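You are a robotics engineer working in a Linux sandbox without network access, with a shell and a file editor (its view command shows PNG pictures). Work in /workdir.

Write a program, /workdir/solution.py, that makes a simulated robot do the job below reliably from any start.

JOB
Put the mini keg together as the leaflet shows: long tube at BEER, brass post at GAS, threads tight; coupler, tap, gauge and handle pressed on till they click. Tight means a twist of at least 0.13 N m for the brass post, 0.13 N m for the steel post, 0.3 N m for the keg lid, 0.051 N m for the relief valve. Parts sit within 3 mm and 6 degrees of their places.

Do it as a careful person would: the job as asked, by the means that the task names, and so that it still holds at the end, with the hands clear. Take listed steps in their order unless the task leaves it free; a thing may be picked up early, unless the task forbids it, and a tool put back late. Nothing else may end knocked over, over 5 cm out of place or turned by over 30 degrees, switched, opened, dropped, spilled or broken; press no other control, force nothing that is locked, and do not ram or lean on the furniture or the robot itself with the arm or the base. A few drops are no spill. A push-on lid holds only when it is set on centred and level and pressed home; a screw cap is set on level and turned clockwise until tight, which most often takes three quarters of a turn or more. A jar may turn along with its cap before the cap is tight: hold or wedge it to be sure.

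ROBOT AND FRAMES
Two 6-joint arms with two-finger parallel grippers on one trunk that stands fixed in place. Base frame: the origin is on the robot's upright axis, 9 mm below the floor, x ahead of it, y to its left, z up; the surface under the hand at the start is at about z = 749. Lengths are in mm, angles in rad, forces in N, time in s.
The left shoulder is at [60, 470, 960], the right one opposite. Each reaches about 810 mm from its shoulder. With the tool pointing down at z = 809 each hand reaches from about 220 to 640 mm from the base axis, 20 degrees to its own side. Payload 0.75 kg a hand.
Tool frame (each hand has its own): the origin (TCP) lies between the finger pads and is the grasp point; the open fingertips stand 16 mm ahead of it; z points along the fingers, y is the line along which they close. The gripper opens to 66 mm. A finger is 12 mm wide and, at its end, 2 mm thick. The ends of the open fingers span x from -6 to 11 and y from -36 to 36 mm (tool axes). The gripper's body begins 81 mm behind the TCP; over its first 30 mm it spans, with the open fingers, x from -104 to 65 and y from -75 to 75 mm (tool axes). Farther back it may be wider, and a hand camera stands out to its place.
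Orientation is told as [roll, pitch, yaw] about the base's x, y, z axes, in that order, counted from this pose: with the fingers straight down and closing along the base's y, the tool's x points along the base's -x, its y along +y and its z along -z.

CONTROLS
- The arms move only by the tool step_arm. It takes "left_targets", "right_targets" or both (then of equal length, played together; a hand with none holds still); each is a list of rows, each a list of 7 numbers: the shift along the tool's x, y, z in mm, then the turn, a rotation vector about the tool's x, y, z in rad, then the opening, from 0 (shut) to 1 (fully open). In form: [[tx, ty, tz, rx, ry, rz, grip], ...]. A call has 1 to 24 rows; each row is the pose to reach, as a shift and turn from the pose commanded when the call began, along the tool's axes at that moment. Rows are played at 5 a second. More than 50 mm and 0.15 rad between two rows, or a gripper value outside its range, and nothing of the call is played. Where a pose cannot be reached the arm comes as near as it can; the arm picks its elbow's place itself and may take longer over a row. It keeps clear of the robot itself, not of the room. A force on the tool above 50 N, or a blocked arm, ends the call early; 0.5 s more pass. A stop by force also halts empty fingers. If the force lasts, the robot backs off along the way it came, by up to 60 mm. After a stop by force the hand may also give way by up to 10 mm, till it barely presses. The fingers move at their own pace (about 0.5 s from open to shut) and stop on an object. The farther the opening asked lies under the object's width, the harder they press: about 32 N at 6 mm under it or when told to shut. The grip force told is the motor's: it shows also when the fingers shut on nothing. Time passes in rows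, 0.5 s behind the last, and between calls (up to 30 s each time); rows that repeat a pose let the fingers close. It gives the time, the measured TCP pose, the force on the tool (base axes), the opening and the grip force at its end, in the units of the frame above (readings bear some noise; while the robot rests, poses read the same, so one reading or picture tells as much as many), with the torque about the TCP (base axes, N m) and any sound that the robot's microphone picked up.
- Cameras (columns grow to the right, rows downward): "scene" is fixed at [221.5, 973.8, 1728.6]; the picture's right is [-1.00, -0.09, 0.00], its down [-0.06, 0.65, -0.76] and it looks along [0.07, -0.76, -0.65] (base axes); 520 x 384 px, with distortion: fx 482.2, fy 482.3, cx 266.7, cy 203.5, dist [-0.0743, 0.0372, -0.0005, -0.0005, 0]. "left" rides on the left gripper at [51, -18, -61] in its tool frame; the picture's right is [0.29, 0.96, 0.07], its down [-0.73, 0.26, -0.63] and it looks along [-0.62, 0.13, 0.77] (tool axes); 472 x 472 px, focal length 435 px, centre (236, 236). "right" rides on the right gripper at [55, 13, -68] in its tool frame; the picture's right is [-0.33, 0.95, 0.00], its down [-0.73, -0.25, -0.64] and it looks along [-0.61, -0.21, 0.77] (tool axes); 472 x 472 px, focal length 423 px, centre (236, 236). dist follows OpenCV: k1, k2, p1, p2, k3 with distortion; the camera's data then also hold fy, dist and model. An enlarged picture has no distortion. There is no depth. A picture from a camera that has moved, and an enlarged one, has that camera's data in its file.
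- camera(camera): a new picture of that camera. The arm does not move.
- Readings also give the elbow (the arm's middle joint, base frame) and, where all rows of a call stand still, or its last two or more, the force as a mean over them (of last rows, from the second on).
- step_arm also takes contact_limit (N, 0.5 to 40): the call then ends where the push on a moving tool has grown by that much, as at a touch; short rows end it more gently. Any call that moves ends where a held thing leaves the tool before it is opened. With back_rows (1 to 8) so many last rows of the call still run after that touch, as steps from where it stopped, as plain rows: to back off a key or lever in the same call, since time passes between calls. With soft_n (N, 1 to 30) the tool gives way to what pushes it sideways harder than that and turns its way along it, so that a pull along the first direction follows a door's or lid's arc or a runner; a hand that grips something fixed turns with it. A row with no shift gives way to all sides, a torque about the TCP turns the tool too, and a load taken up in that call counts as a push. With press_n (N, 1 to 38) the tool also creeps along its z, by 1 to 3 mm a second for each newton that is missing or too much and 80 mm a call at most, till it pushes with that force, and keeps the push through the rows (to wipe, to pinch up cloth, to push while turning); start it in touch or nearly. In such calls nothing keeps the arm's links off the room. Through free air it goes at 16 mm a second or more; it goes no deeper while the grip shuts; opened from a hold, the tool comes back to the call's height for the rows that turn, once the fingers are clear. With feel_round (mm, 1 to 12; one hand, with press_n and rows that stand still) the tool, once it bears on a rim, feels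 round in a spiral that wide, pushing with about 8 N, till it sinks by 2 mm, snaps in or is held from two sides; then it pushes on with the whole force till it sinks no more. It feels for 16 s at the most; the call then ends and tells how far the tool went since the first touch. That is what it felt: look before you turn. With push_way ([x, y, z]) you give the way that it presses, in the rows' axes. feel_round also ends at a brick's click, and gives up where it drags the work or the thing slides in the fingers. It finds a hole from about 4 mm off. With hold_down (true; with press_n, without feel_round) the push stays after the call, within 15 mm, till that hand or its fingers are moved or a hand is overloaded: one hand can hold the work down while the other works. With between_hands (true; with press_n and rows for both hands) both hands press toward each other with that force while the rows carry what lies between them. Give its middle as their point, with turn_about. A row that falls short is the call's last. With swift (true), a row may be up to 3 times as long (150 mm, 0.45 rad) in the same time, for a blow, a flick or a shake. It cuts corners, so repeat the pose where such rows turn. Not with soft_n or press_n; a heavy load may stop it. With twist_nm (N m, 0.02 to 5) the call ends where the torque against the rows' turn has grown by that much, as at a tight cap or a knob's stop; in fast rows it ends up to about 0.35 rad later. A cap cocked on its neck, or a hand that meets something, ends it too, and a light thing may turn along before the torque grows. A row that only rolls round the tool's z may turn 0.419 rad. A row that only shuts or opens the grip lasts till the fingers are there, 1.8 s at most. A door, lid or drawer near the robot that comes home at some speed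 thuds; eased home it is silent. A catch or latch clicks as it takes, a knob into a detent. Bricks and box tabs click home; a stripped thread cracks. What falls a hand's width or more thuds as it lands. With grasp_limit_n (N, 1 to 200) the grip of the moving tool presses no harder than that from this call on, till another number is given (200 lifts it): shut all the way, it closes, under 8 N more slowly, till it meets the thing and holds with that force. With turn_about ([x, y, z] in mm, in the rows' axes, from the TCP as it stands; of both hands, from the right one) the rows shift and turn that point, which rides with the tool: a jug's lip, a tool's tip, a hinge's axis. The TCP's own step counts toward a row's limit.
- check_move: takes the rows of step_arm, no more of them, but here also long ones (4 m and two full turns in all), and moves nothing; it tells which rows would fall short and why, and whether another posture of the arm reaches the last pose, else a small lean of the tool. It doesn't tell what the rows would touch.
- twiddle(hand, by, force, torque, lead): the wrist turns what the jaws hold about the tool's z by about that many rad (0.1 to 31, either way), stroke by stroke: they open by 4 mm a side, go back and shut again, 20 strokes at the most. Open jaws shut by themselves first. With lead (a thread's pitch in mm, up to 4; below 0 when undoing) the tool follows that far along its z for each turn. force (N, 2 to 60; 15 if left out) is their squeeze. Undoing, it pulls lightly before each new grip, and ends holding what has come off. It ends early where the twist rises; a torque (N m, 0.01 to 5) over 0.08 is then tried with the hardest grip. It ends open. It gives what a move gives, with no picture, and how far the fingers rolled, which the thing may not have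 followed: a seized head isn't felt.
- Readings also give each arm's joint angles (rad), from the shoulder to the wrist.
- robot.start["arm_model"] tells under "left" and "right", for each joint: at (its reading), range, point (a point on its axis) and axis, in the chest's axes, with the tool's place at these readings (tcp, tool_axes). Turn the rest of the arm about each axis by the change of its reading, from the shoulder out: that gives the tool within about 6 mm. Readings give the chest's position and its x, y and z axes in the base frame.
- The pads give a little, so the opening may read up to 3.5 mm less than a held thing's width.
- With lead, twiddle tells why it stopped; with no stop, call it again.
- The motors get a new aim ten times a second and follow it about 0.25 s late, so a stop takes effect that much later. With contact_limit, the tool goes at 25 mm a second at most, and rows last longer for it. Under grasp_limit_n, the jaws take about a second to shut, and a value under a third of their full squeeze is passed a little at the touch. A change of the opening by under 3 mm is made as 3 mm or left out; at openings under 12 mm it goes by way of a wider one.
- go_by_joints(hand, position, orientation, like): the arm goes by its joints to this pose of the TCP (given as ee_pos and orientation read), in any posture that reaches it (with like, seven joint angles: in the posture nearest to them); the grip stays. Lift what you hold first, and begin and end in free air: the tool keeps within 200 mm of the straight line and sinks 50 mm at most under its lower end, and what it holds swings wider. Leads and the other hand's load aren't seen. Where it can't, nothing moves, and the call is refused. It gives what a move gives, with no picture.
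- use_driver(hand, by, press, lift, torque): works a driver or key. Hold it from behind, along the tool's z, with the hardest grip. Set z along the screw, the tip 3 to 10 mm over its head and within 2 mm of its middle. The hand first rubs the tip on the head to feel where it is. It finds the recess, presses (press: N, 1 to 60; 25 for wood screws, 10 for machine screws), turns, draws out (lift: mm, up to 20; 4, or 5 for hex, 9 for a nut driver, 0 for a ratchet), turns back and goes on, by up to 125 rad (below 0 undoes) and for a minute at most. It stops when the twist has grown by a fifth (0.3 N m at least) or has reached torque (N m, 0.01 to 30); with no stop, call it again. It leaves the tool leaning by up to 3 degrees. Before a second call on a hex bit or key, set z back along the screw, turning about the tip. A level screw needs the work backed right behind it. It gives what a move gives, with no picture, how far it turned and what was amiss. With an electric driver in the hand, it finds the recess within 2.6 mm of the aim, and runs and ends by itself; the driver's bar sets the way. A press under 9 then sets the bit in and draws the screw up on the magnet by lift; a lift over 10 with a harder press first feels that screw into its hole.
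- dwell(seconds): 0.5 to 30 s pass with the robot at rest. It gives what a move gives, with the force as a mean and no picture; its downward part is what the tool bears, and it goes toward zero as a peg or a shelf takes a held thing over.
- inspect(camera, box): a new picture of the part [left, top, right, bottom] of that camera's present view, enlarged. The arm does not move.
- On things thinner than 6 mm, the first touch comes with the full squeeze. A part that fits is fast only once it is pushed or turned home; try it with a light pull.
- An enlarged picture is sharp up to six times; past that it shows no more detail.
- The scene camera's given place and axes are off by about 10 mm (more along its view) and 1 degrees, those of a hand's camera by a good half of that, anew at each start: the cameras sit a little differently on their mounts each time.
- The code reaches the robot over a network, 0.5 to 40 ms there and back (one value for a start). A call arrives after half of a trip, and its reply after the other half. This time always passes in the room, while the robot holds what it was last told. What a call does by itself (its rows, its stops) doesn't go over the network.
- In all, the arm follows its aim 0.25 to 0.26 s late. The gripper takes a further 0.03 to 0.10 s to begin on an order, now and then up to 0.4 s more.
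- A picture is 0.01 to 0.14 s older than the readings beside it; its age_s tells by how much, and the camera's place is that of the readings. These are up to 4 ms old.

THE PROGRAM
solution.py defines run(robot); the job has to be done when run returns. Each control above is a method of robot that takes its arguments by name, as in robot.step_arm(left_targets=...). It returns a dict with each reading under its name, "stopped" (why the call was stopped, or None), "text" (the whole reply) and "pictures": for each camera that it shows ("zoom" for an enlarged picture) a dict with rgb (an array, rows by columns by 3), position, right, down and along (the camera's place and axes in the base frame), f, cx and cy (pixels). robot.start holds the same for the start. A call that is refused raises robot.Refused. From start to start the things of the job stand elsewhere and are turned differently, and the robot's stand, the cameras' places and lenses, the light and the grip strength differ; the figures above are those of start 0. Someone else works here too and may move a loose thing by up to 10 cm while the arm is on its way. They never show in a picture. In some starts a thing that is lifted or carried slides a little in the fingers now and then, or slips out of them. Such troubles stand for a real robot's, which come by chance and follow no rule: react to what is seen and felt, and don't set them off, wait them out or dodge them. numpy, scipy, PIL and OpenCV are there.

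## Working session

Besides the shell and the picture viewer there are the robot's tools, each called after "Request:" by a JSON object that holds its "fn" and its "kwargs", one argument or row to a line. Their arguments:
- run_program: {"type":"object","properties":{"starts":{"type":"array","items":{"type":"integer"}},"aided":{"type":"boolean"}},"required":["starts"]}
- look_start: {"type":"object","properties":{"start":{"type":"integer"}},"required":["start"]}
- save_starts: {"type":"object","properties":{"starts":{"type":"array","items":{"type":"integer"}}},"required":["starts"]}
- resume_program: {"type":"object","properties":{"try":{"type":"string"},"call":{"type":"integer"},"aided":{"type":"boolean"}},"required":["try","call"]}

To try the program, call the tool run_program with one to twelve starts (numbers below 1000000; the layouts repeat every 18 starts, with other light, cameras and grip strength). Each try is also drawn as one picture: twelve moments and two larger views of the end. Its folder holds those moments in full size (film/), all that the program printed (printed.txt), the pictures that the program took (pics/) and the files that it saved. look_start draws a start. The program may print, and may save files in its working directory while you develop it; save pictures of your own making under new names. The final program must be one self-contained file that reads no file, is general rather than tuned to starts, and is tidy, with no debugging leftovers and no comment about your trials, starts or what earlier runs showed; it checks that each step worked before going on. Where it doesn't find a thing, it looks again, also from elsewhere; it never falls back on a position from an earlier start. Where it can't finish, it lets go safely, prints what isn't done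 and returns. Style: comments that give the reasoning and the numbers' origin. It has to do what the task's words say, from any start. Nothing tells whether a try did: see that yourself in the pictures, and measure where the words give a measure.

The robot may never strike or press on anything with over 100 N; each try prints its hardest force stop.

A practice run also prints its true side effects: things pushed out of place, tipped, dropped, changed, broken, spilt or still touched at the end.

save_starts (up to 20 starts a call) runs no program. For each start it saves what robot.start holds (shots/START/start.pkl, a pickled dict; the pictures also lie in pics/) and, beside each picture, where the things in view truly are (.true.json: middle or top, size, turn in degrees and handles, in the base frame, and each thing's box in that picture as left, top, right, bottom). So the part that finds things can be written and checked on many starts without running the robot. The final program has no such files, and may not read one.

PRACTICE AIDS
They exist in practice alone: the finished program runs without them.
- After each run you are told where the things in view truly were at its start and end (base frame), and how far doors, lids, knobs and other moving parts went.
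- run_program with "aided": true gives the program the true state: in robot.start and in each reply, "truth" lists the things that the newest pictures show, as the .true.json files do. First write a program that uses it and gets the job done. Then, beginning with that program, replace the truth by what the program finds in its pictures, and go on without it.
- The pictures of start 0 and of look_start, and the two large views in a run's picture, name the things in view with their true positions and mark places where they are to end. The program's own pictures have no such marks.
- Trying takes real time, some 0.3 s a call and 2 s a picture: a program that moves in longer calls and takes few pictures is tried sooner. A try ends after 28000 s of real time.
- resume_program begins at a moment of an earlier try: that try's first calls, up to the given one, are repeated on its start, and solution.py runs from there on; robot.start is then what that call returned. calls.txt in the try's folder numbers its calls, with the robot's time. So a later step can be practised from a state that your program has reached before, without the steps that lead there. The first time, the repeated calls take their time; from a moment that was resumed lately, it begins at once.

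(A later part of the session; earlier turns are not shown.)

```bash
cd /workdir && cat src/45_arm* src/50_cal* src/55_rec*
```

```text
# ---------------------------------------------------------------------------
# Driving one arm.
# ---------------------------------------------------------------------------
def camera_pose(data):
    u, _, v = np.linalg.svd(np.array([data["right"], data["down"], data["along"]], float).T)
    return pose(u @ v, data["position"])


class Arm:
    """One arm with its gripper and camera.

    The robot reads and commands poses of an ideal arm (self.ideal); the calibrated
    chain (self.chain) tells where the tool truly is. Joint readings link the two.
    """

    def __init__(self, robot, side, room):
        self.robot, self.side, self.room = robot, side, room
        self.sign = 1 if side == "left" else -1
        self.signs = np.array([-self.sign, 1, 1, -self.sign, 1, -self.sign])  # the left arm counts its rolls the other way
        self.shoulder = np.array([60.0, 470.0 * self.sign, 960.0])
        self.ideal = self.chain = Chain(self.shoulder)
        self.held = None
        self.drag = np.array([2.5, 8, 6, 3, 3, 3]) * 1e-3  # half the friction bands, measured in free moves
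        self.way = np.zeros(6)  # the direction in which each joint was last driven
        self.read(robot.start)
        self.command = self.joints - self.lag(self.joints, self.way)
        self.opening = self.width
        self.lens = robot.camera(camera=side)["pictures"][side]
        self.mount = inv(self.tool) @ camera_pose(self.lens)
        room.arms.append(self)

    def read(self, reply):
        side = self.side
        T = pose(Rotation.from_euler("xyz", reply[side + "_orientation"]).as_matrix() @ DOWN, reply[side + "_ee_pos"])
        coarse = np.delete(reply[side + "_joint angles"], 2) * self.signs  # the pose is read more finely than these
        self.joints = self.ideal.nearest(T, coarse) if abs(coarse[4]) > 0.05 else coarse
        self.force, self.torque = np.array(reply[side + "_contact_force"]), np.array(reply[side + "_torque"])
        self.width, self.reply = reply[side + "_grip_width"], reply
        if self.held:
            self.held.T = self.tool @ self.held.in_hand

    @property
    def tool(self):
        return self.chain.tool(self.joints)

    def lag(self, joints, way):
        """Reading less command, for joints that were driven that way. The shoulder's grows with the reach."""
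        reach = norm((self.ideal.links(joints)[1] - self.shoulder)[:2])
        sag = np.array([0, 0.005 + 4e-5 * reach, 0.007, 0, 0.001, 0])
        return sag - way * (self.drag + [0, 2.4e-5 * reach, 0, 0, 0, 0])

    def step(self, poses, **options):
        """One call of step_arm through poses of the ideal arm."""
        back = inv(self.ideal.tool(self.command))
        rows = [[*(back @ T)[:3, 3], *rotvec(back @ T), min(self.opening / WIDEST, 1.0)] for T in poses]
        self.read(self.robot.step_arm(**{self.side + "_targets": np.array(rows).tolist()}, **options))
        return self.reply

    def follow(self, path, rest=0, **options):
        """Drive through the postures, leading each joint by its friction. Gives why it stopped early, or None."""
        commands, last = [self.command], self.joints
        for joints in path:
            moving = np.abs(joints - last) > 5e-4
            self.way = np.where(moving, np.sign(joints - last), self.way)
            last = np.where(moving, joints, last)
            goal = np.where(last != self.joints, last - self.lag(last, self.way), self.command)
            # A row may span 50 mm and 0.15 rad; the joints are also kept slow.
            size = difference(self.ideal.tool(goal), self.ideal.tool(commands[-1]))
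            count = int(max(norm(size[:3]) / 46, norm(size[3:]) / 0.14, np.abs(goal - commands[-1]).max() / 0.2)) + 1
            commands += list(np.linspace(commands[-1], goal, count + 1)[1:])
        commands = commands[1:] + commands[-1:] * rest
        start = self.joints
        for first in range(0, len(commands), 24):
            batch = np.array(commands[first:first + 24])
            stopped = self.step(self.ideal.tool(batch), **options)["stopped"]
            self.command = batch[-1]
            if stopped or np.abs(self.joints - self.command).max() > 0.15:
                self.forget_command()
                return stopped or "the arm did not follow"
        # Rows count from the robot's last command, which is never told: keep its estimate in step.
        self.command = self.command + 0.5 * (last != start) * (self.joints - last)
        return None

    def forget_command(self):
        """After a stop the robot commands the pose that it measures."""
        self.way, self.command = np.zeros(6), self.joints

    def drive(self, path, rest=0):
        stopped = self.follow(path, rest)
        if stopped:
            raise Trouble(f"the {self.side} arm was stopped: {stopped}")

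    def line(self, T, step=12.0, rest=0):
        self.drive(self.chain.line(self.joints, T, step), rest)

    def settle(self, point, goal, across, along, tries=10):
        """Bring a point of the tool to the goal, within tolerances across and along the shoulder's swing.

        A joint at rest breaks loose in jumps of about 5 mrad. Those of the wrist move the
        point least, so it makes most of the correction, and every try is read back.
        """
        for _ in range(tries):
            rates = self.chain.rates(self.joints, point)
            swung = np.outer(unit(rates[:, 1]), unit(rates[:, 1]))
            weigh = (np.eye(3) - swung) / across + swung / along
            miss = goal - apply(self.tool, point)
            if norm(weigh @ miss) < 1:
                return True
            if norm(miss - swung @ miss) > 3:
                self.line(shifted(self.tool, miss), 3, rest=1)
                continue
            miss, rates, step = weigh @ miss, weigh @ rates, np.zeros(6)
            for _ in range(3):
                joint = np.argmax(np.abs(miss @ rates) / np.maximum(norm(rates.T), 120 / across * (np.arange(6) != 1))
                                  * [0.8, 1, 0.6, 1, 1, 0])
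                if norm(miss) > 0.6:
                    share = miss @ rates[:, joint] / (rates[:, joint] @ rates[:, joint])
                    step[joint], miss = step[joint] + share, miss - share * rates[:, joint]
            log("   settle", goal - apply(self.tool, point), step * 1e3)
            self.drive([self.joints + step], rest=1)
        return False

    def dip(self, depth, point, **options):
        """Lower a point of the tool by the shoulder alone, so that no other joint breaks loose."""
        step = np.eye(6)[1] * -depth / self.chain.rates(self.joints, point)[2, 1]
        return self.follow(np.linspace(self.joints, self.joints + step, int(abs(depth) / 1.5) + 2)[1:], 1, **options)

    def roll(self, angle, step, **options):
        """Turn the last joint alone. Gives why it stopped early, or None."""
        count = int(abs(angle) / step) + 1
        commands = np.linspace(self.command, self.command + np.eye(6)[5] * angle, count + 1)[np.r_[1:count + 1, count]]
        for first in range(0, len(commands), 24):
            batch = commands[first:first + 24]
            if self.step(self.ideal.tool(batch), **options)["stopped"]:
                self.forget_command()
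                break
            self.command = batch[-1]
        return self.reply["stopped"]

    def grip(self, opening, **options):
        self.opening = opening
        return self.step([self.ideal.tool(self.command)] * 2, **options)

    def balls(self, joints, opening=None, load=None):
        """Balls that cover gripper, load and arm in the postures."""
        elbow, wrist, T = self.chain.links(np.atleast_2d(joints))
        local = GRIPPER + GRIPPER_SPREAD * np.reshape(max(self.width, self.opening) if opening is None else opening, (-1, 1, 1))
        if load is not None:
            local = np.vstack([local[0], load])
        links = np.stack([elbow + (end - elbow) * share for end in (wrist, self.shoulder) for share in np.arange(0, 1, 0.17)], 1)
        return np.concatenate([carried(local, T), np.concatenate([links, np.full(links.shape[:2] + (1,), 40)], -1)], 1)

    def clearance(self, joints, ignore=(), opening=None, load=None, enough=60.0):
        """For each posture, how far the arm is from the room and from the other arm."""
        balls = self.balls(joints, opening, load)
        gaps = self.room.clearance(balls, ignore, enough)
        for other in self.room.arms:
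            if other is not self and other not in ignore:
                theirs = other.balls(other.joints)[0]
                near = balls[:, :, 1] * other.sign > (theirs[:, 1] * other.sign).min() - 80 - enough
                apart = np.full(near.shape, enough)
                apart[near] = (cdist(balls[near][:, :3], theirs[:, :3]) - theirs[:, 3]).min(1) - balls[near][:, 3]
                gaps = np.minimum(gaps, apart.min(1))
        return gaps

    def sweep(self, start, end):
        """Postures evenly spaced in the joints, a row apart."""
        tools = self.chain.tool(np.linspace(start, end, 9))
        shift = norm(np.diff(tools[:, :3, 3], axis=0)).max() * 8
        turn = np.linalg.norm(np.diff(tools[:, :3, :3], axis=0), axis=(1, 2)).max() * 8 / np.sqrt(2)
        return np.linspace(start, end, int(max(shift / 40, turn / 0.13, np.abs(end - start).max() / 0.18)) + 2)[1:]

    def route(self, goal, margin=35.0):
        """A free way to a posture: straight in the joints if it can be, else by way of postures higher up."""
        load = carried(self.held.balls(), self.held.in_hand) if self.held else None
        ends = np.array([self.joints, goal])
        end_places, end_gaps = self.chain.tool(ends)[:, :3, 3], self.clearance(ends, load=load)

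        def free(start, end):
            path = self.sweep(start, end)
            path = np.linspace(start, end, 2 * len(path) + 1)
            # Near an end that is itself close to something, the margin grows with the distance from that end.
            away = norm(self.chain.tool(path)[:, None, :3, 3] - end_places)
            return np.all(self.clearance(path, load=load) >= np.minimum((end_gaps - 2 + 0.2 * away).min(1), margin))

        if free(*ends):
            return self.sweep(*ends)
        chance = np.random.default_rng(0)
        for attempt in range(300):
            vias = ends + chance.normal(0, 0.004 * attempt ** 0.8, (2, 6)) * [1, 1, 1, 2, 2, 2]
            vias[:, 1] -= chance.uniform(0.5, 1) * min(0.1 + 0.03 * attempt, 0.8)  # leaning back lifts the hand
            legs = list(zip([ends[0], *vias], [*vias, goal]))
            if leeway(vias).min() > 0 and np.abs(vias[:, 4]).min() > STRAIGHT_WRIST and all(free(*legs[i]) for i in (1, 0, 2)):
                return np.vstack([self.sweep(*leg) for leg in legs])
        raise Trouble(f"the {self.side} arm has no free way")

    def jump(self, joints):
        """Let the robot go to a near posture by its joints, which also tells exactly what is commanded."""
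        self.way = np.sign(joints - self.joints)
        self.command = joints - self.lag(joints, self.way)
        T = self.ideal.tool(self.command)
        self.read(self.robot.go_by_joints(
            hand=self.side, position=T[:3, 3].tolist(), like=np.insert(self.command * self.signs, 2, 0).tolist(),
            orientation=Rotation.from_matrix(T[:3, :3] @ DOWN).as_euler("xyz").tolist()))

    def travel(self, goal, rest=2):
        """Go to a posture. Rows can't tell the two rolls apart where the wrist is straight, so that stretch is jumped."""
        path = self.route(goal)
        bends = np.abs(np.r_[self.joints[4], path[:, 4]])
        straight = np.minimum(bends[:-1], bends[1:]) < STRAIGHT_WRIST - 0.05
        for stretch in np.split(np.arange(len(path)), np.flatnonzero(np.diff(straight)) + 1):
            last = stretch[-1] == len(path) - 1
            if straight[stretch[0]]:
                for index in stretch[::-8][::-1]:
                    self.jump(path[index])
                stretch = stretch[-1:] if last else []
            if len(stretch):
                self.drive(path[stretch], rest * last)

    def look(self, point=None, span=0.0):
        """A picture, enlarged so as to show span mm round the point."""
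        camera = self.tool @ self.mount
        full = self.lens["rgb"].shape[0]
        corner, size = np.zeros(2), full
        if point is not None:
            local = apply(inv(camera), point)
            depth = max(local[2], 20.0)
            size = int(np.clip(span * self.lens["f"] / depth, full / 6, full))
            middle = local[:2] / depth * self.lens["f"] + [self.lens["cx"], self.lens["cy"]]
            corner = np.clip(middle - size / 2, 0, full - size)
        corner = corner.astype(int)
        reply = self.robot.inspect(camera=self.side, box=np.r_[corner, corner + size].tolist())
        picture = Picture(reply["pictures"]["zoom"], camera)
        for arm in self.room.arms:
            for finger in fingers(arm.width):
                corners = apply(arm.tool, np.vstack([finger[:4], finger[:4] + 1.4 * (finger[4:] - finger[:4])]))
                if apply(inv(camera), corners)[:, 2].min() > 1:
                    picture.cover(corners)
        return picture
# ---------------------------------------------------------------------------
# Calibration. The readings are off by millimetres and degrees, the fits need a
# few tenths of a millimetre. The errors are steady within a start, so each arm
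# learns them by looking at its own fingers and then at the keg from many postures.
# ---------------------------------------------------------------------------
# How far off each unknown may be: the chain's errors, then the camera's mount.
ARM_DOUBT = np.r_[[0.02] * 3, [0.05] * 3, [0.007] * 2, [3.0] * 3, [1.0] * 3, [4.0] * 3, [0.007] * 3]
KEG_DOUBT = np.array([50, 50, 20, 0.3, 0.06])  # x, y, z, heading, scale


def whitening(fit, shift, turn):
    """Weights for a fit's six residuals, with a floor for what its pictures cannot tell."""
    doubt = np.linalg.inv(fit.information + spread(50, 0.5)) + np.linalg.inv(spread(shift, turn))
    return np.linalg.cholesky(np.linalg.inv(doubt)).T


def aimed(arm, eye, point, roll):
    """The tool pose that puts the camera at eye, looking at the point."""
    return pose(swing(-EZ, unit(point - eye)) @ rz(roll) @ DOWN, eye) @ inv(arm.mount)


def direction(azimuth, elevation):
    return np.array([np.cos(azimuth) * np.cos(elevation), np.sin(azimuth) * np.cos(elevation), np.sin(elevation)])


class Calibration:
    def __init__(self, room):
        self.room = room
        self.mounts = {arm: arm.mount for arm in room.arms}
        self.finger_fits = {}
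        self.sightings = {arm: [] for arm in room.arms}
        self.values = np.zeros(2 * len(ARM_DOUBT) + len(KEG_DOUBT))
        self.first_guess = None

    def see_fingers(self, arm):
        """Find the camera's place on the gripper. Gives the fit's score."""
        shapes = {}
        for opening in (20, 40):
            arm.grip(opening)
            for span in (55, 200):
                picture = arm.look(apply(arm.tool, (3, 0, 5)), span)
                picture.camera, picture.free[:] = self.mounts[arm], 1
                shapes[picture] = [Block(corners) for corners in fingers(arm.width)]
        to_camera = lever(self.mounts[arm][:3, 3])
        fit = locate(list(shapes)[::-1], shapes.get, np.eye(4), 14, to_camera.T @ spread(4, 0.007) @ to_camera)
        self.finger_fits[arm] = fit
        arm.mount = inv(fit.T) @ self.mounts[arm]
        return fit.score

    def views(self, arm, keg, count):
        """Postures that see the keg and differ as much as can be, in a short order."""
        draws = np.random.default_rng(1).uniform([230, 0, 0.45, 0], [420, 2 * np.pi, 1.5, 2 * np.pi], (1500, 4))
        found = arm.chain.postures(np.array([aimed(arm, keg.place + far * direction(azimuth, elevation), keg.place - 40 * EZ, roll)
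                                             for far, azimuth, elevation, roll in draws]))
        found = found[(leeway(found) > 0.12) & (np.abs(found[:, 4]) > 0.5)][:400]
        found = found[arm.clearance(found) > 40]
        weighted = found * [3, 3, 3, 1, 1.5, 0.6]  # by how far each joint ranges in the work
        chosen = [np.argmin(norm(found - arm.joints))]
        while len(chosen) < count:
            chosen.append(np.argmax(cdist(weighted, weighted[chosen]).min(1)))
        for i in range(1, count):
            chosen[i:] = sorted(chosen[i:], key=lambda k, last=found[chosen[i - 1]]: norm(found[k] - last))
        return found[chosen]

    def see_keg(self, arm, keg):
        """Add one sighting from where the arm stands."""
        doubt = 40 / (1 + len(self.sightings[arm])) + 5
        picture = arm.look(keg.place - 40 * EZ, 240 * self.room.scale + doubt)
        fit = locate([picture], keg.shape, keg.T, 2 * doubt, spread(doubt, doubt / 400))
        log("keg", arm.side, fit.score, difference(fit.T, keg.T), arm.joints)
        if fit.score > 0.45 and fit.count > 120:
            seen = np.r_[fit.T[:3, 3] - picture.eye] / self.room.scale
            self.sightings[arm].append((arm.joints, pose(picture.camera[:3, :3]), pose(fit.T[:3, :3], seen),
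                                        whitening(fit, 0.2, 0.001)))
            self.solve(keg)

    def unpack(self, values):
        *place, yaw, scale = self.first_guess + values[-len(KEG_DOUBT):] * KEG_DOUBT
        arms = {}
        for arm, errors in zip(self.room.arms, values[:-len(KEG_DOUBT)].reshape(2, -1) * ARM_DOUBT):
            arms[arm] = Chain(arm.shoulder, errors[:14]), nudged(self.mounts[arm], errors[14:])
        return arms, pose(rz(yaw), place), scale

    def residuals(self, values):
        arms, keg, scale = self.unpack(values)
        rows = [values]
        for arm, (chain, mount) in arms.items():
            fit = self.finger_fits[arm]
            rows.append(whitening(fit, 0.2, 0.002) @ difference(self.mounts[arm] @ inv(mount), fit.T))
            if self.sightings[arm]:
                joints, cameras, seen, weights = map(np.array, zip(*self.sightings[arm]))
                expected = cameras @ np.linalg.inv(chain.tool(joints) @ mount) @ keg
                expected[:, :3, 3] /= scale  # a larger keg looks like a nearer one
                rows.append(np.einsum("nij,nj->ni", weights, difference(expected, seen)).ravel())
        return np.concatenate(rows)

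    def solve(self, keg):
        room = self.room
        if self.first_guess is None:
            self.first_guess = np.r_[keg.place, heading(keg.T[:3, 0]), room.scale]
        self.values = least_squares(self.residuals, self.values, loss="soft_l1", f_scale=2, ftol=1e-4).x
        arms, keg.T, room.scale = self.unpack(self.values)
        keg.shape = placed(SHAPES["keg"], np.eye(4), room.scale)
        room.table = keg.place[2] - KEG_HEIGHT * room.scale
        for arm, (chain, mount) in arms.items():
            arm.chain, arm.mount = chain, mount
# ---------------------------------------------------------------------------
# Telling how a part lies.
# ---------------------------------------------------------------------------
def rest_poses(thing):
    """The part's resting poses on the level z = 0, with the middle of its axis over the origin."""
    skin = np.vstack([solid.surface(1.0)[0] for solid in thing.shape])
    poses = []
    for tilt, spin in np.radians(RESTS[thing.name]):
        R = ry(tilt) @ rz(spin)
        poses.append(pose(R, [-R[0, 2] * skin[:, 2].max() / 2, 0, -(skin @ R[2]).min()]))
    return poses


def search_pose(pictures, thing, foot, reach, others):
    """The best fit of the part in any resting pose near the point foot."""
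    first, starts = pictures[0], []
    for rest in rest_poses(thing):
        plain = abs(rest[2, 2]) > 0.99 and thing.name not in POINTED
        for yaw in np.arange(0, np.pi / 3 if plain else 2 * np.pi, 0.14):
            T = pose(rz(yaw), foot) @ rest
            for score, shift in slide(first, thing.shape, T, reach, others, cell=6):
                middle = apply(T, thing.middle)
                starts.append((score, shifted(T, first.on_level(first.project(middle) + shift, middle[2]) - middle)))
    starts.sort(key=lambda start: -start[0])
    prior = spread([5, 5, 0.5], [0.015, 0.015, 0.2])
    fits = [fit_outline(pictures, thing.shape, T, prior, others, (9, 6, 4, 3, 2, 1.3, 1, 1)) for _, T in starts[:6]]
    return max(fits, key=lambda fit: fit.score, default=Fit(thing.T))
```

```bash
cd /workdir && cat src/60_* src/65_* exp/harness.py exp/e7.py exp/e15.py exp/e16.py tools/build.py
```

```text
# ---------------------------------------------------------------------------
# Choosing grasps. A lying part has to be stood up on its way, so the grasp must
# suit both the place where it lies and the place where it goes.
# ---------------------------------------------------------------------------
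PINCH = np.array([3.0, 0.0, 11.0])  # the middle of the pads, 5 mm behind their ends
BACK_OFF = 40.0  # the hand comes and goes along its fingers from this far
SPINS = np.arange(24) * np.pi / 12


def turns_about_z(angles):
    T = np.zeros((len(angles), 4, 4)) + np.eye(4)
    T[:, :3, :3] = spins(EZ, angles)
    return T


def opening_for(width):
    return np.minimum(width + 14, WIDEST)


class Grasps:
    """All grasps of a part: tool poses in its frame, the widths, and their families.

    Grasps of a round part that differ only by a spin about its axis are one family.
    """

    def __init__(self, thing, scale):
        skin = np.vstack([solid.surface(1.2)[0] for solid in thing.shape])
        poses, self.widths, self.tilts, self.families = [], [], [], []
        choices = itertools.product(PINCHES[thing.name], np.radians(np.arange(0, 121, 10)), (0, np.pi))
        for family, ((height, width), tilt, flip) in enumerate(choices):
            near = skin[np.abs(skin[:, 2] - height * scale) < 45]
            for number, spin in enumerate(SPINS):
                R = rz(spin) @ ry(-tilt) @ DOWN @ rz(flip)
                T = pose(R, EZ * height * scale - R @ PINCH)
                # What the closing fingers, taken 1 mm wider, meet first must be the pinch, not a flange or a barb.
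                x, y, z = apply(inv(T), near).T
                behind = 16 - z
                between = (behind > -1) & (x > -2.8 - 0.344 * behind) & (x < 9.3 + 0.2 * behind)
                if abs(2 * np.max((np.abs(y) - 0.05 * behind)[between], initial=0) + 0.3 - width * scale) < 1.2:
                    poses.append(T)
                    self.widths.append(width * scale)
                    self.tilts.append(tilt)
                    self.families.append(family * len(SPINS) + number * (thing.name in POINTED))
        self.poses, self.widths, self.tilts, self.families = map(np.array, (poses, self.widths, self.tilts, self.families))

    def best_of_family(self, costs):
        best = np.full(self.families.max() + 1, np.inf)
        np.minimum.at(best, self.families, costs)
        return best[self.families]


def reach_costs(arm, tools, openings, rise, ignore, back=BACK_OFF):
    """How awkward each tool pose is (infinite where it can't be worked in), and the posture for it.

    The hand must also be free to back off from there and to rise.
    """
    stations = np.stack([tools, tools @ at(0, 0, -back), at(0, 0, rise) @ tools, at(0, 0, rise / 3) @ tools], 1)
    joints = np.swapaxes(arm.chain.solutions(stations), 1, 2)
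    room_left, bend = leeway(joints).min(2), np.abs(joints[..., 4]).min(2)
    costs = (0.05 / (np.abs(room_left) + 0.05) + 0.2 / np.maximum(bend - 0.2, 0.01)
             + 0.2 / np.maximum(joints[:, :, 0, 2] - 0.3, 0.01) + 0.02 * norm(joints[:, :, 0] - arm.joints))
    costs[(room_left < 0) | (bend < STRAIGHT_WRIST + 0.05) | (np.ptp(joints, axis=2).max(2) > 1.2)] = np.inf
    rows, branch = np.arange(len(tools)), costs.argmin(1)
    costs, joints, openings = costs[rows, branch], joints[rows, branch], np.broadcast_to(openings, len(tools))
    for station in range(stations.shape[1]):
        left = np.flatnonzero(np.isfinite(costs))
        if len(left):
            balls = arm.balls(joints[left, station], openings[left])
            balls[..., 3] += np.where(balls[..., 3] > 0, 6, 0)  # the fingers may come nearer than the body
            gaps = arm.room.clearance(balls, ignore, 15.0)
            costs[left] += np.where(gaps > 1.2, 1.0 / np.maximum(gaps, 1), np.inf)
    return costs, joints[:, 0]
# ---------------------------------------------------------------------------
# Looking, picking up and putting in place.
# ---------------------------------------------------------------------------
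def park(arm):
    """Fold the arm back over its own side of the table, where the other never comes."""
    home = np.array([-0.15 * arm.sign, -0.55, 2.0, 0, 1.3, 0])
    if norm((arm.joints - home)[:3]) > 0.1:
        arm.travel(home, rest=0)


def other_arm(arm):
    return next(other for other in arm.room.arms if other is not arm)


def viewpoint(arm, point, elevation, ignore, beside=None):
    """A posture from which the camera sees the point, best at right angles to another line of sight."""
    room, other = arm.room, other_arm(arm)
    choices = np.array(list(itertools.product((170, 250, 350, 480), SPINS, np.minimum(elevation + np.array([0, 0.25, -0.2]), 1.5))))
    rays = direction(choices[:, 1], choices[:, 2]).T
    sight = point + rays[:, None] * np.linspace(25, choices[:, 0], 25).T[..., None]
    sight = np.concatenate([sight, np.zeros(sight.shape[:2] + (1,))], -1)
    theirs = other.balls(other.joints)[0]
    gaps = np.minimum(room.clearance(sight, [*ignore, "table"], 25.0),
                      (cdist(sight[:, 1:].reshape(-1, 4)[:, :3], theirs[:, :3]) - theirs[:, 3]).reshape(len(sight), -1).min(1))
    costs = (25 - gaps) / 8 + choices[:, 0] / 300 + 2 * np.abs(choices[:, 2] - elevation)
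    if beside is not None:
        costs += 4 * (rays @ unit(beside)) ** 2
    rolls = turns_about_z(SPINS[::2]) @ inv(arm.mount)
    tools = np.array([aimed(arm, eye, point, 0) @ arm.mount for eye in sight[:, -1, :3]])[:, None] @ rolls
    joints = arm.chain.solutions(tools)
    costs = costs[:, None, None] + 0.25 * norm(joints - arm.joints)
    usable = (leeway(joints) > 0.08) & (np.abs(joints[..., 4]) > 0.4)
    joints = joints[usable][np.argsort(costs[usable])]
    for first in range(0, len(joints), 100):
        clear = np.flatnonzero(arm.clearance(joints[first:first + 100], opening=WIDEST) > 40)
        if len(clear):
            return joints[first + clear[0]]
    raise Trouble(f"the {arm.side} camera has no view of the work")


def watch(arm, point, elevation, ignore, beside=None):
    arm.opening = WIDEST
    arm.travel(viewpoint(arm, point, elevation, ignore, beside))


def approach(arm, tool, joints):
    """Come to the back-off pose of a grasp."""
    arm.travel(arm.chain.nearest(tool @ at(0, 0, -BACK_OFF), joints))


def close_in(arm, tool, tolerance):
    """Go in along the fingers, making sure of the aim before they pass the part."""
    for back in (14, 0):
        arm.line(tool @ at(0, 0, -back), 6 if back else 4, rest=1)
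        arm.settle(PINCH, apply(tool, PINCH - EZ * back), tolerance, 1.0)


def take(arm, thing, width, force=200):
    arm.grip(0, grasp_limit_n=force)
    log("take", thing.name, arm.width, width, arm.reply[arm.side + "_grasp_force"])
    if not -4 < arm.width - width < 3.5:
        raise Trouble(f"the fingers missed the {thing.name}")
    thing.in_hand, arm.held = inv(arm.tool) @ thing.T, thing
    thing.in_hand[1, 3] -= apply(thing.in_hand, EZ * apply(inv(thing.in_hand), PINCH)[2])[1]  # the fingers centre it


def let_go(arm):
    thing, arm.held = arm.held, None
    if thing:
        thing.in_hand = None
    arm.grip(opening_for(arm.width - 2))


def sight_fit(arm, keg, point):
    """Measure with both cameras where the held part is against the keg, near that point."""
    room, thing = arm.room, arm.held
    span = 60 + 2 * thing.shape[0].r.max()
    wide, near = [[each.look(point, size) for each in room.arms] for size in (220, span)]
    hiding = room.solids([keg])
    fit = locate(wide[::1 if room.arms[1] is arm else -1], keg.shape, keg.T, 6, spread([2, 2, 0.1], [1e-4, 1e-4, 0.03]), hiding)
    log("  keg", fit.score, difference(fit.T, keg.T))
    room.move_keg(fit.T)
    for pair in zip(wide, near):
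        # What is left of a camera's error shifts keg and part alike, so the keg tells it.
        own = fit_outline(pair, keg.shape, keg.T, spread(0.5, 0.002), hiding, (5, 3, 2, 1.3, 1))
        for picture in pair:
            picture.camera = keg.T @ inv(own.T) @ picture.camera
    pivot = lever(apply(arm.tool, PINCH) - thing.place)
    prior = pivot.T @ spread([2, 0.7, 2], [0.03, 0.06, 0.03], arm.tool[:3, :3]) @ pivot
    fit = locate(near[::1 if room.arms[1] is arm else -1], thing.shape, thing.T, 8, prior, room.solids([thing]))
    log("  part", fit.score, fit.count, difference(fit.T, thing.T), "in keg", apply(inv(keg.T), fit.T[:3, 3]) / room.scale)
    thing.T, thing.in_hand = fit.T, inv(arm.tool) @ fit.T
    return fit
# ===== DEV HARNESS =====
import pickle, io, time, base64, sys, zlib
np.set_printoptions(precision=3,suppress=True,linewidth=220)
_LOGF=None; SPY=None
def log(*a):
    global _LOGF
    if SPY is None: return
    if _LOGF is None: _LOGF=open('log.txt','w',buffering=1)
    print('#%d %.0f'%(SPY.n,SPY.clock),*[round(float(x),3) if isinstance(x,(float,np.floating)) else x for x in a],file=_LOGF)
class Spy:
    def __init__(s,robot,n=0):
        s.r=robot; s.start=robot.start; s.Refused=robot.Refused; s.n=n; s.calls=[]; s.truth={}; s.clock=robot.start.get('clock',0); s.note(robot.start); s.looks={}
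    def note(s,r):
        k={}
        for t in r.get('truth') or []: k.setdefault(t['name'],[]).append(t)
        s.truth.update(k)
    def __getattr__(s,name):
        f=getattr(s.r,name)
        def call(**k):
            s.n+=1
            r=f(**k); s.note(r); s.clock=r.get('clock',s.clock)
            s.calls.append((s.n,name,k,{a:(b if a!='pictures' else {c:{x:y for x,y in p.items() if x!='rgb'} for c,p in b.items()}) for a,b in r.items()}))
            known=('stopped','text','clock','truth','pictures','taken')
            ex={a:b for a,b in r.items() if a not in known and not a.startswith(('left_','right_','chest')) and 'joints allow' not in a}
            if r['stopped'] or (ex and name not in('inspect','check_move','camera')): log('  >>',name,r['stopped'],ex)
            return r
        return call
class _P(pickle.Pickler):
    def persistent_id(s,o):
        if isinstance(o,Spy): return 'SPY'
        if isinstance(o,type) and globals().get(o.__name__) is o and o.__module__==Spy.__module__: return o.__name__
        if isinstance(o,np.ndarray) and o.size>100000: return 'BIG'
class _U(pickle.Unpickler):
    def persistent_load(s,i): return np.zeros((472,472,3),np.uint8) if i=='BIG' else globals()[i]
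def dumps(o):
    b=io.BytesIO(); _P(b,4).dump(o); return zlib.compress(b.getvalue())
def loads(b): return _U(io.BytesIO(zlib.decompress(b))).load()
def checkpoint(name,state):
    SPY.dwell(seconds=0.5)
    open('ck_%s.pkl'%name.replace(' ','_'),'wb').write(dumps((SPY.n,state,SPY.truth))); log('CHECKPOINT',name,SPY.n)
_look=Arm.look
def _spy_look(s,*a,**k):
    p=_look(s,*a,**k); p.number=SPY.n
    SPY.looks[SPY.n]=dict(side=s.side,camera=p.camera,f=p.f,centre=p.centre,tool=s.tool,joints=s.joints,width=s.width,scale=s.room.scale,table=s.room.table,things=[(t.name,t.T,t.in_hand is not None) for t in s.room.things])
    return p
Arm.look=_spy_look
RESUME=None
def run(robot):
    global SPY
    SPY=Spy(robot); state=None; t0=time.process_time(); w0=time.time()
    if RESUME:
        SPY.n,state,tr=loads(base64.b64decode(RESUME)); SPY.truth={**tr,**SPY.truth}
    try: main(SPY,state)
    finally:
        pickle.dump((SPY.calls,SPY.looks),open('calls.pkl','wb')); print('calls',SPY.n,'clock',SPY.clock,'cpu %.0f'%(time.process_time()-t0),'wall %.0f'%(time.time()-w0))
def boot(robot):
    room=Room(); arms=[Arm(robot,s,room) for s in('left','right')]
    unknown=[Thing('clutter',[box(700,1500,190)],at(540,0,760)),Thing('back',[box(300,1500,290)],at(760,0,760))]
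    room.things+=unknown
    cal=Calibration(room)
    for a in arms:
        park(a); log('fingers',cal.see_fingers(a),difference(a.mount,cal.mounts[a]))
    t=robot.truth['mini keg'][0]
    keg=Thing('keg',placed(SHAPES['keg'],np.eye(4),room.scale),pose(rz(np.radians(t['yaw'])),t['centre'][:2]+[740+KEG_HEIGHT*room.scale])); room.things.append(keg)
    for a in arms:
        for q in cal.views(a,keg,12):
            a.travel(q); cal.see_keg(a,keg)
        park(a)
    r=cal.residuals(cal.values); log('cal',room.scale,room.table,keg.place,r[45:].std()); log(cal.values[:40].reshape(2,20)*ARM_DOUBT)
    room.things.remove(unknown[0]); room.things.remove(unknown[1]); room.keg=keg; room.cal=cal
    return room
TN={'short tube':'short gas tube','long tube':'long dip tube','poppet':'poppet','brass post':'brass post','steel post':'steel post','seal':'lid seal','lid':'keg lid','valve':'relief valve','coupler':'gas coupler','tap':'beer tap','gauge':'pressure gauge','handle':'tap handle'}
def tr(robot,*names):
    for c in('scene','left','right')[:1]: robot.camera(camera=c)
    for n in names: log('TRUTH',n,[(t['centre'],t['yaw'],t['tilt'],t['foot_top_z']) for t in robot.truth.get(TN.get(n,n),[])])
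def seed(room,U):
    s=room.scale; k=[t for t in U if t['name']=='mini keg'][0]; off=room.keg.place-np.r_[k['centre'][:2],k['foot_top_z'][0]+KEG_HEIGHT*s]; room.parts={}
    for t in U:
        c=np.array(t['centre'])+off; n={v:k for k,v in TN.items()}.get(t['name'])
        if n:
            th=Thing(n,placed(SHAPES[n],np.eye(4),s),np.eye(4)); z=t['foot_top_z'][0]+off[2] if t['tilt']==0 else room.table
            th.foot=np.r_[c[:2],z]; th.T=at(*th.foot)@rest_poses(th)[0 if t['tilt']==0 else 1]; room.things.append(th); room.parts.setdefault(n,[]).append(th)
        elif t['name']!='mini keg': room.things.append(Thing(t['name'],[box(*t['size'][:2],t['size'][2]-(4 if 'board' in t['name'] else 0))],pose(rz(np.radians(t['yaw'])),np.r_[c[:2],room.table])))
def examine(a,t):
    room=a.room; pics=[]; mid=apply(t.T,t.middle)
    for k in range(2):
        watch(a,mid,0.9,[t],pics[0].eye-mid if pics else None); pics.append(a.look(mid,2*t.middle[2]+60))
    f=search_pose(pics,t,t.foot,20,room.solids([t])); t.T=f.T; log('examine',t.name,f.score,t.place,t.T[2,:3])
def fetch(a,t,x,entry,loose,force=200,want=None,anyspin=False):
    room=a.room; keg=room.keg; s=room.scale; park(other_arm(a)); examine(a,t); G=Grasps(t,s)
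    rise=50 if t.name!='long tube' else 60
    pc,pq=reach_costs(a,t.T@G.poses,opening_for(G.widths),rise,[t])
    best=None
    for sp in (SPINS if anyspin else [0]):
        seat=keg.T@pose(rz(sp),[x*s,0,loose*s])
        sc,sq=reach_costs(a,seat@G.poses,opening_for(G.widths-2),(entry-loose)*s+18,[t]); tot=pc+G.best_of_family(sc)+(0 if want is None else want(G))
        i=tot.argmin(); j=np.where(G.families==G.families[i],sc,np.inf).argmin()
        if best is None or tot[i]<best[0]: best=(tot[i],i,j,sq[j],seat)
    c,i,j,q,seat=best; log('plan',t.name,np.isfinite(pc).sum(),np.isfinite(sc).sum(),c,'tilt',G.tilts[i],G.widths[i],pq[i],q)
    assert np.isfinite(c)
    a.opening=opening_for(G.widths[i]); approach(a,t.T@G.poses[i],pq[i])
    f=locate([a.look(apply(t.T@G.poses[i],PINCH),90)],t.shape,t.T,5,spread([1,1,.4],[.01,.01,.03]),room.solids([t])); log('relook',f.score,difference(f.T,t.T)); t.T=f.T
    close_in(a,t.T@G.poses[i],0.8); take(a,t,G.widths[i],force); a.line(shifted(a.tool,EZ*rise),8)
    goal=inv(keg.T)@seat@G.poses[j]@inv(G.poses[i]); goal[2,3]=entry*s; t.goal=goal
    a.travel(a.chain.nearest(keg.T@at(0,0,18)@goal@inv(t.in_hand),q)); mouth=apply(keg.T,goal[:3,3])
    watch(other_arm(a),mouth+5*EZ,0.4,[t,keg],(a.tool@a.mount)[:3,3]-mouth)
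    sight_fit(a,keg,mouth+15*EZ); hover(a,t); sight_fit(a,keg,mouth+8*EZ)
def hover(a,t,off=(0,0,0),gap=3):
    keg=a.room.keg; tip=t.in_hand[:3,3]; q=a.chain.nearest(shifted(keg.T@t.goal,off)@inv(t.in_hand),a.joints); q[1]+=gap/a.chain.rates(q,tip)[2,1]; T=a.chain.tool(q)
    if norm(apply(T,tip)-t.place)>4: a.line(T,3,1)
    ok=a.settle(tip,apply(T,tip),0.5,1.5); log('hover',ok,t.place-apply(T,tip))
def sink(a,t,loose,off=(0,0,0)):
    keg=a.room.keg; s=a.room.scale; tip=t.in_hand[:3,3]; hover(a,t,off); z=keg.place[2]+loose*s; want=t.place[2]; n=0
    while t.place[2]>z+.7 and want>t.place[2]-3.5:
        d=min(7 if n<2 else 25,t.place[2]-z); want=min(want,t.place[2])-d
        if n==0: a.dip(d,tip)
        else: T=shifted(keg.T@t.goal,off); T[2,3]=want; a.line(T@inv(t.in_hand),2.5,1)
        n+=1; log('sink',apply(inv(keg.T),t.place)/s,'lag',t.place[2]-want,a.force)
def leave(a,t):
    let_go(a); a.line(a.tool@at(0,0,-BACK_OFF),8,1); room=a.room
    if t not in room.fitted: room.fitted.append(t)
    seen(a,t)
def seen(a,t):
    room=a.room; keg=room.keg; mid=apply(t.T,t.middle) if 'tube' not in t.name else apply(keg.T,t.goal[:3,3])
    if 'tube' in t.name: t.T=keg.T@t.goal@at(0,0,1.93*room.scale-2*t.middle[2])
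    W=[x.look(keg.place,230) for x in(other_arm(a),a)]; f=locate(W,keg.shape,keg.T,8,spread([2,2,.1],[1e-4,1e-4,.03]),room.solids([keg])); room.move_keg(f.T)
    P=[x.look(mid,90) for x in(other_arm(a),a)]; f=locate(P,t.shape,t.T,12,spread([1,1,4],[.05,.05,.3]),room.solids([t])); t.T=f.T
    log('SEEN',t.name,f.score,apply(inv(keg.T),t.place)/room.scale,rotvec(inv(keg.T)@t.T)); tr(a.robot,t.name)
def top_grasp(a,t,tip_z,width,q5=-2.85,yaw=None):
    room=a.room; p=np.r_[apply(room.keg.T,t.goal[:3,3])[:2],t.place[2]+tip_z*room.scale+16]
    q=a.chain.solutions(pose(rz(yaw or 0)@DOWN,p))[0]
    if yaw is None: q[5]=q5
    T=a.chain.tool(q); a.opening=opening_for(width); a.travel(a.chain.nearest(T@at(0,0,-30),q)); close_in(a,T,0.6); return T
def roll(a,by,step=0.3,**k):
    q0=a.joints.copy(); t0=a.tool; r=a.roll(by,step,**k)
    log('roll',by,'got',a.joints[5]-q0[5],'lag',a.command[5]-a.joints[5],'moved',difference(a.tool,t0)[:3].round(1),'F',a.force,'Tz',a.torque[2],a.width); return r
def run_down(a,t,T,force,twist=0.06):
    for k in range(7):
        a.grip(0,grasp_limit_n=force); stop=roll(a,2.9-a.joints[5],0.25,twist_nm=twist); tr(a.robot,t.name)
        a.grip(opening_for(a.width-4)); roll(a,-2.85-a.joints[5],0.4); a.settle(EZ*11,apply(T,EZ*11),.7,1.5)
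        if stop: break
def main(robot,room):
    for a in room.arms: a.signs=np.array([-a.sign, 1, 1, -a.sign, 1, -a.sign])
    room.things.insert(0,Room().things[0]); room.fitted=[]; del room.cal
    seed(room,LAY[7]+[dict(name='leaflet',centre=[714,-179,859],size=[435,199,275],yaw=-89)]); L,R=room.arms; P=room.parts
    for n,k,x,entry,loose in (('short tube',0,-PORT,11.18,-5),('long tube',0,PORT,11.18,-99),('poppet',0,-PORT,13.1,8.3),('poppet',1,PORT,13.1,8.3),('brass post',0,-PORT,33.5,8),('steel post',0,PORT,33.5,8)):
        t=P[n][k]; fetch(L,t,x,entry,loose); checkpoint('hover '+n+str(k),room); sink(L,t,loose); leave(L,t); checkpoint(n+str(k),room)
#!/usr/bin/env python3
"""build.py exp/eN.py [checkpoint file] -> dev solution.py"""
import sys,glob,base64
s='\n\n'.join(open(f).read() for f in sorted(glob.glob('/workdir/src/*.py')))+'\n\n'+open('/workdir/exp/harness.py').read()
for a in sys.argv[1:]:
    s+='\nRESUME=%r\n'%base64.b64encode(open(a,'rb').read()) if a.endswith('.pkl') else '\n'+open(a).read()
compile(s,'solution.py','exec'); open('/workdir/solution.py','w').write(s)
```

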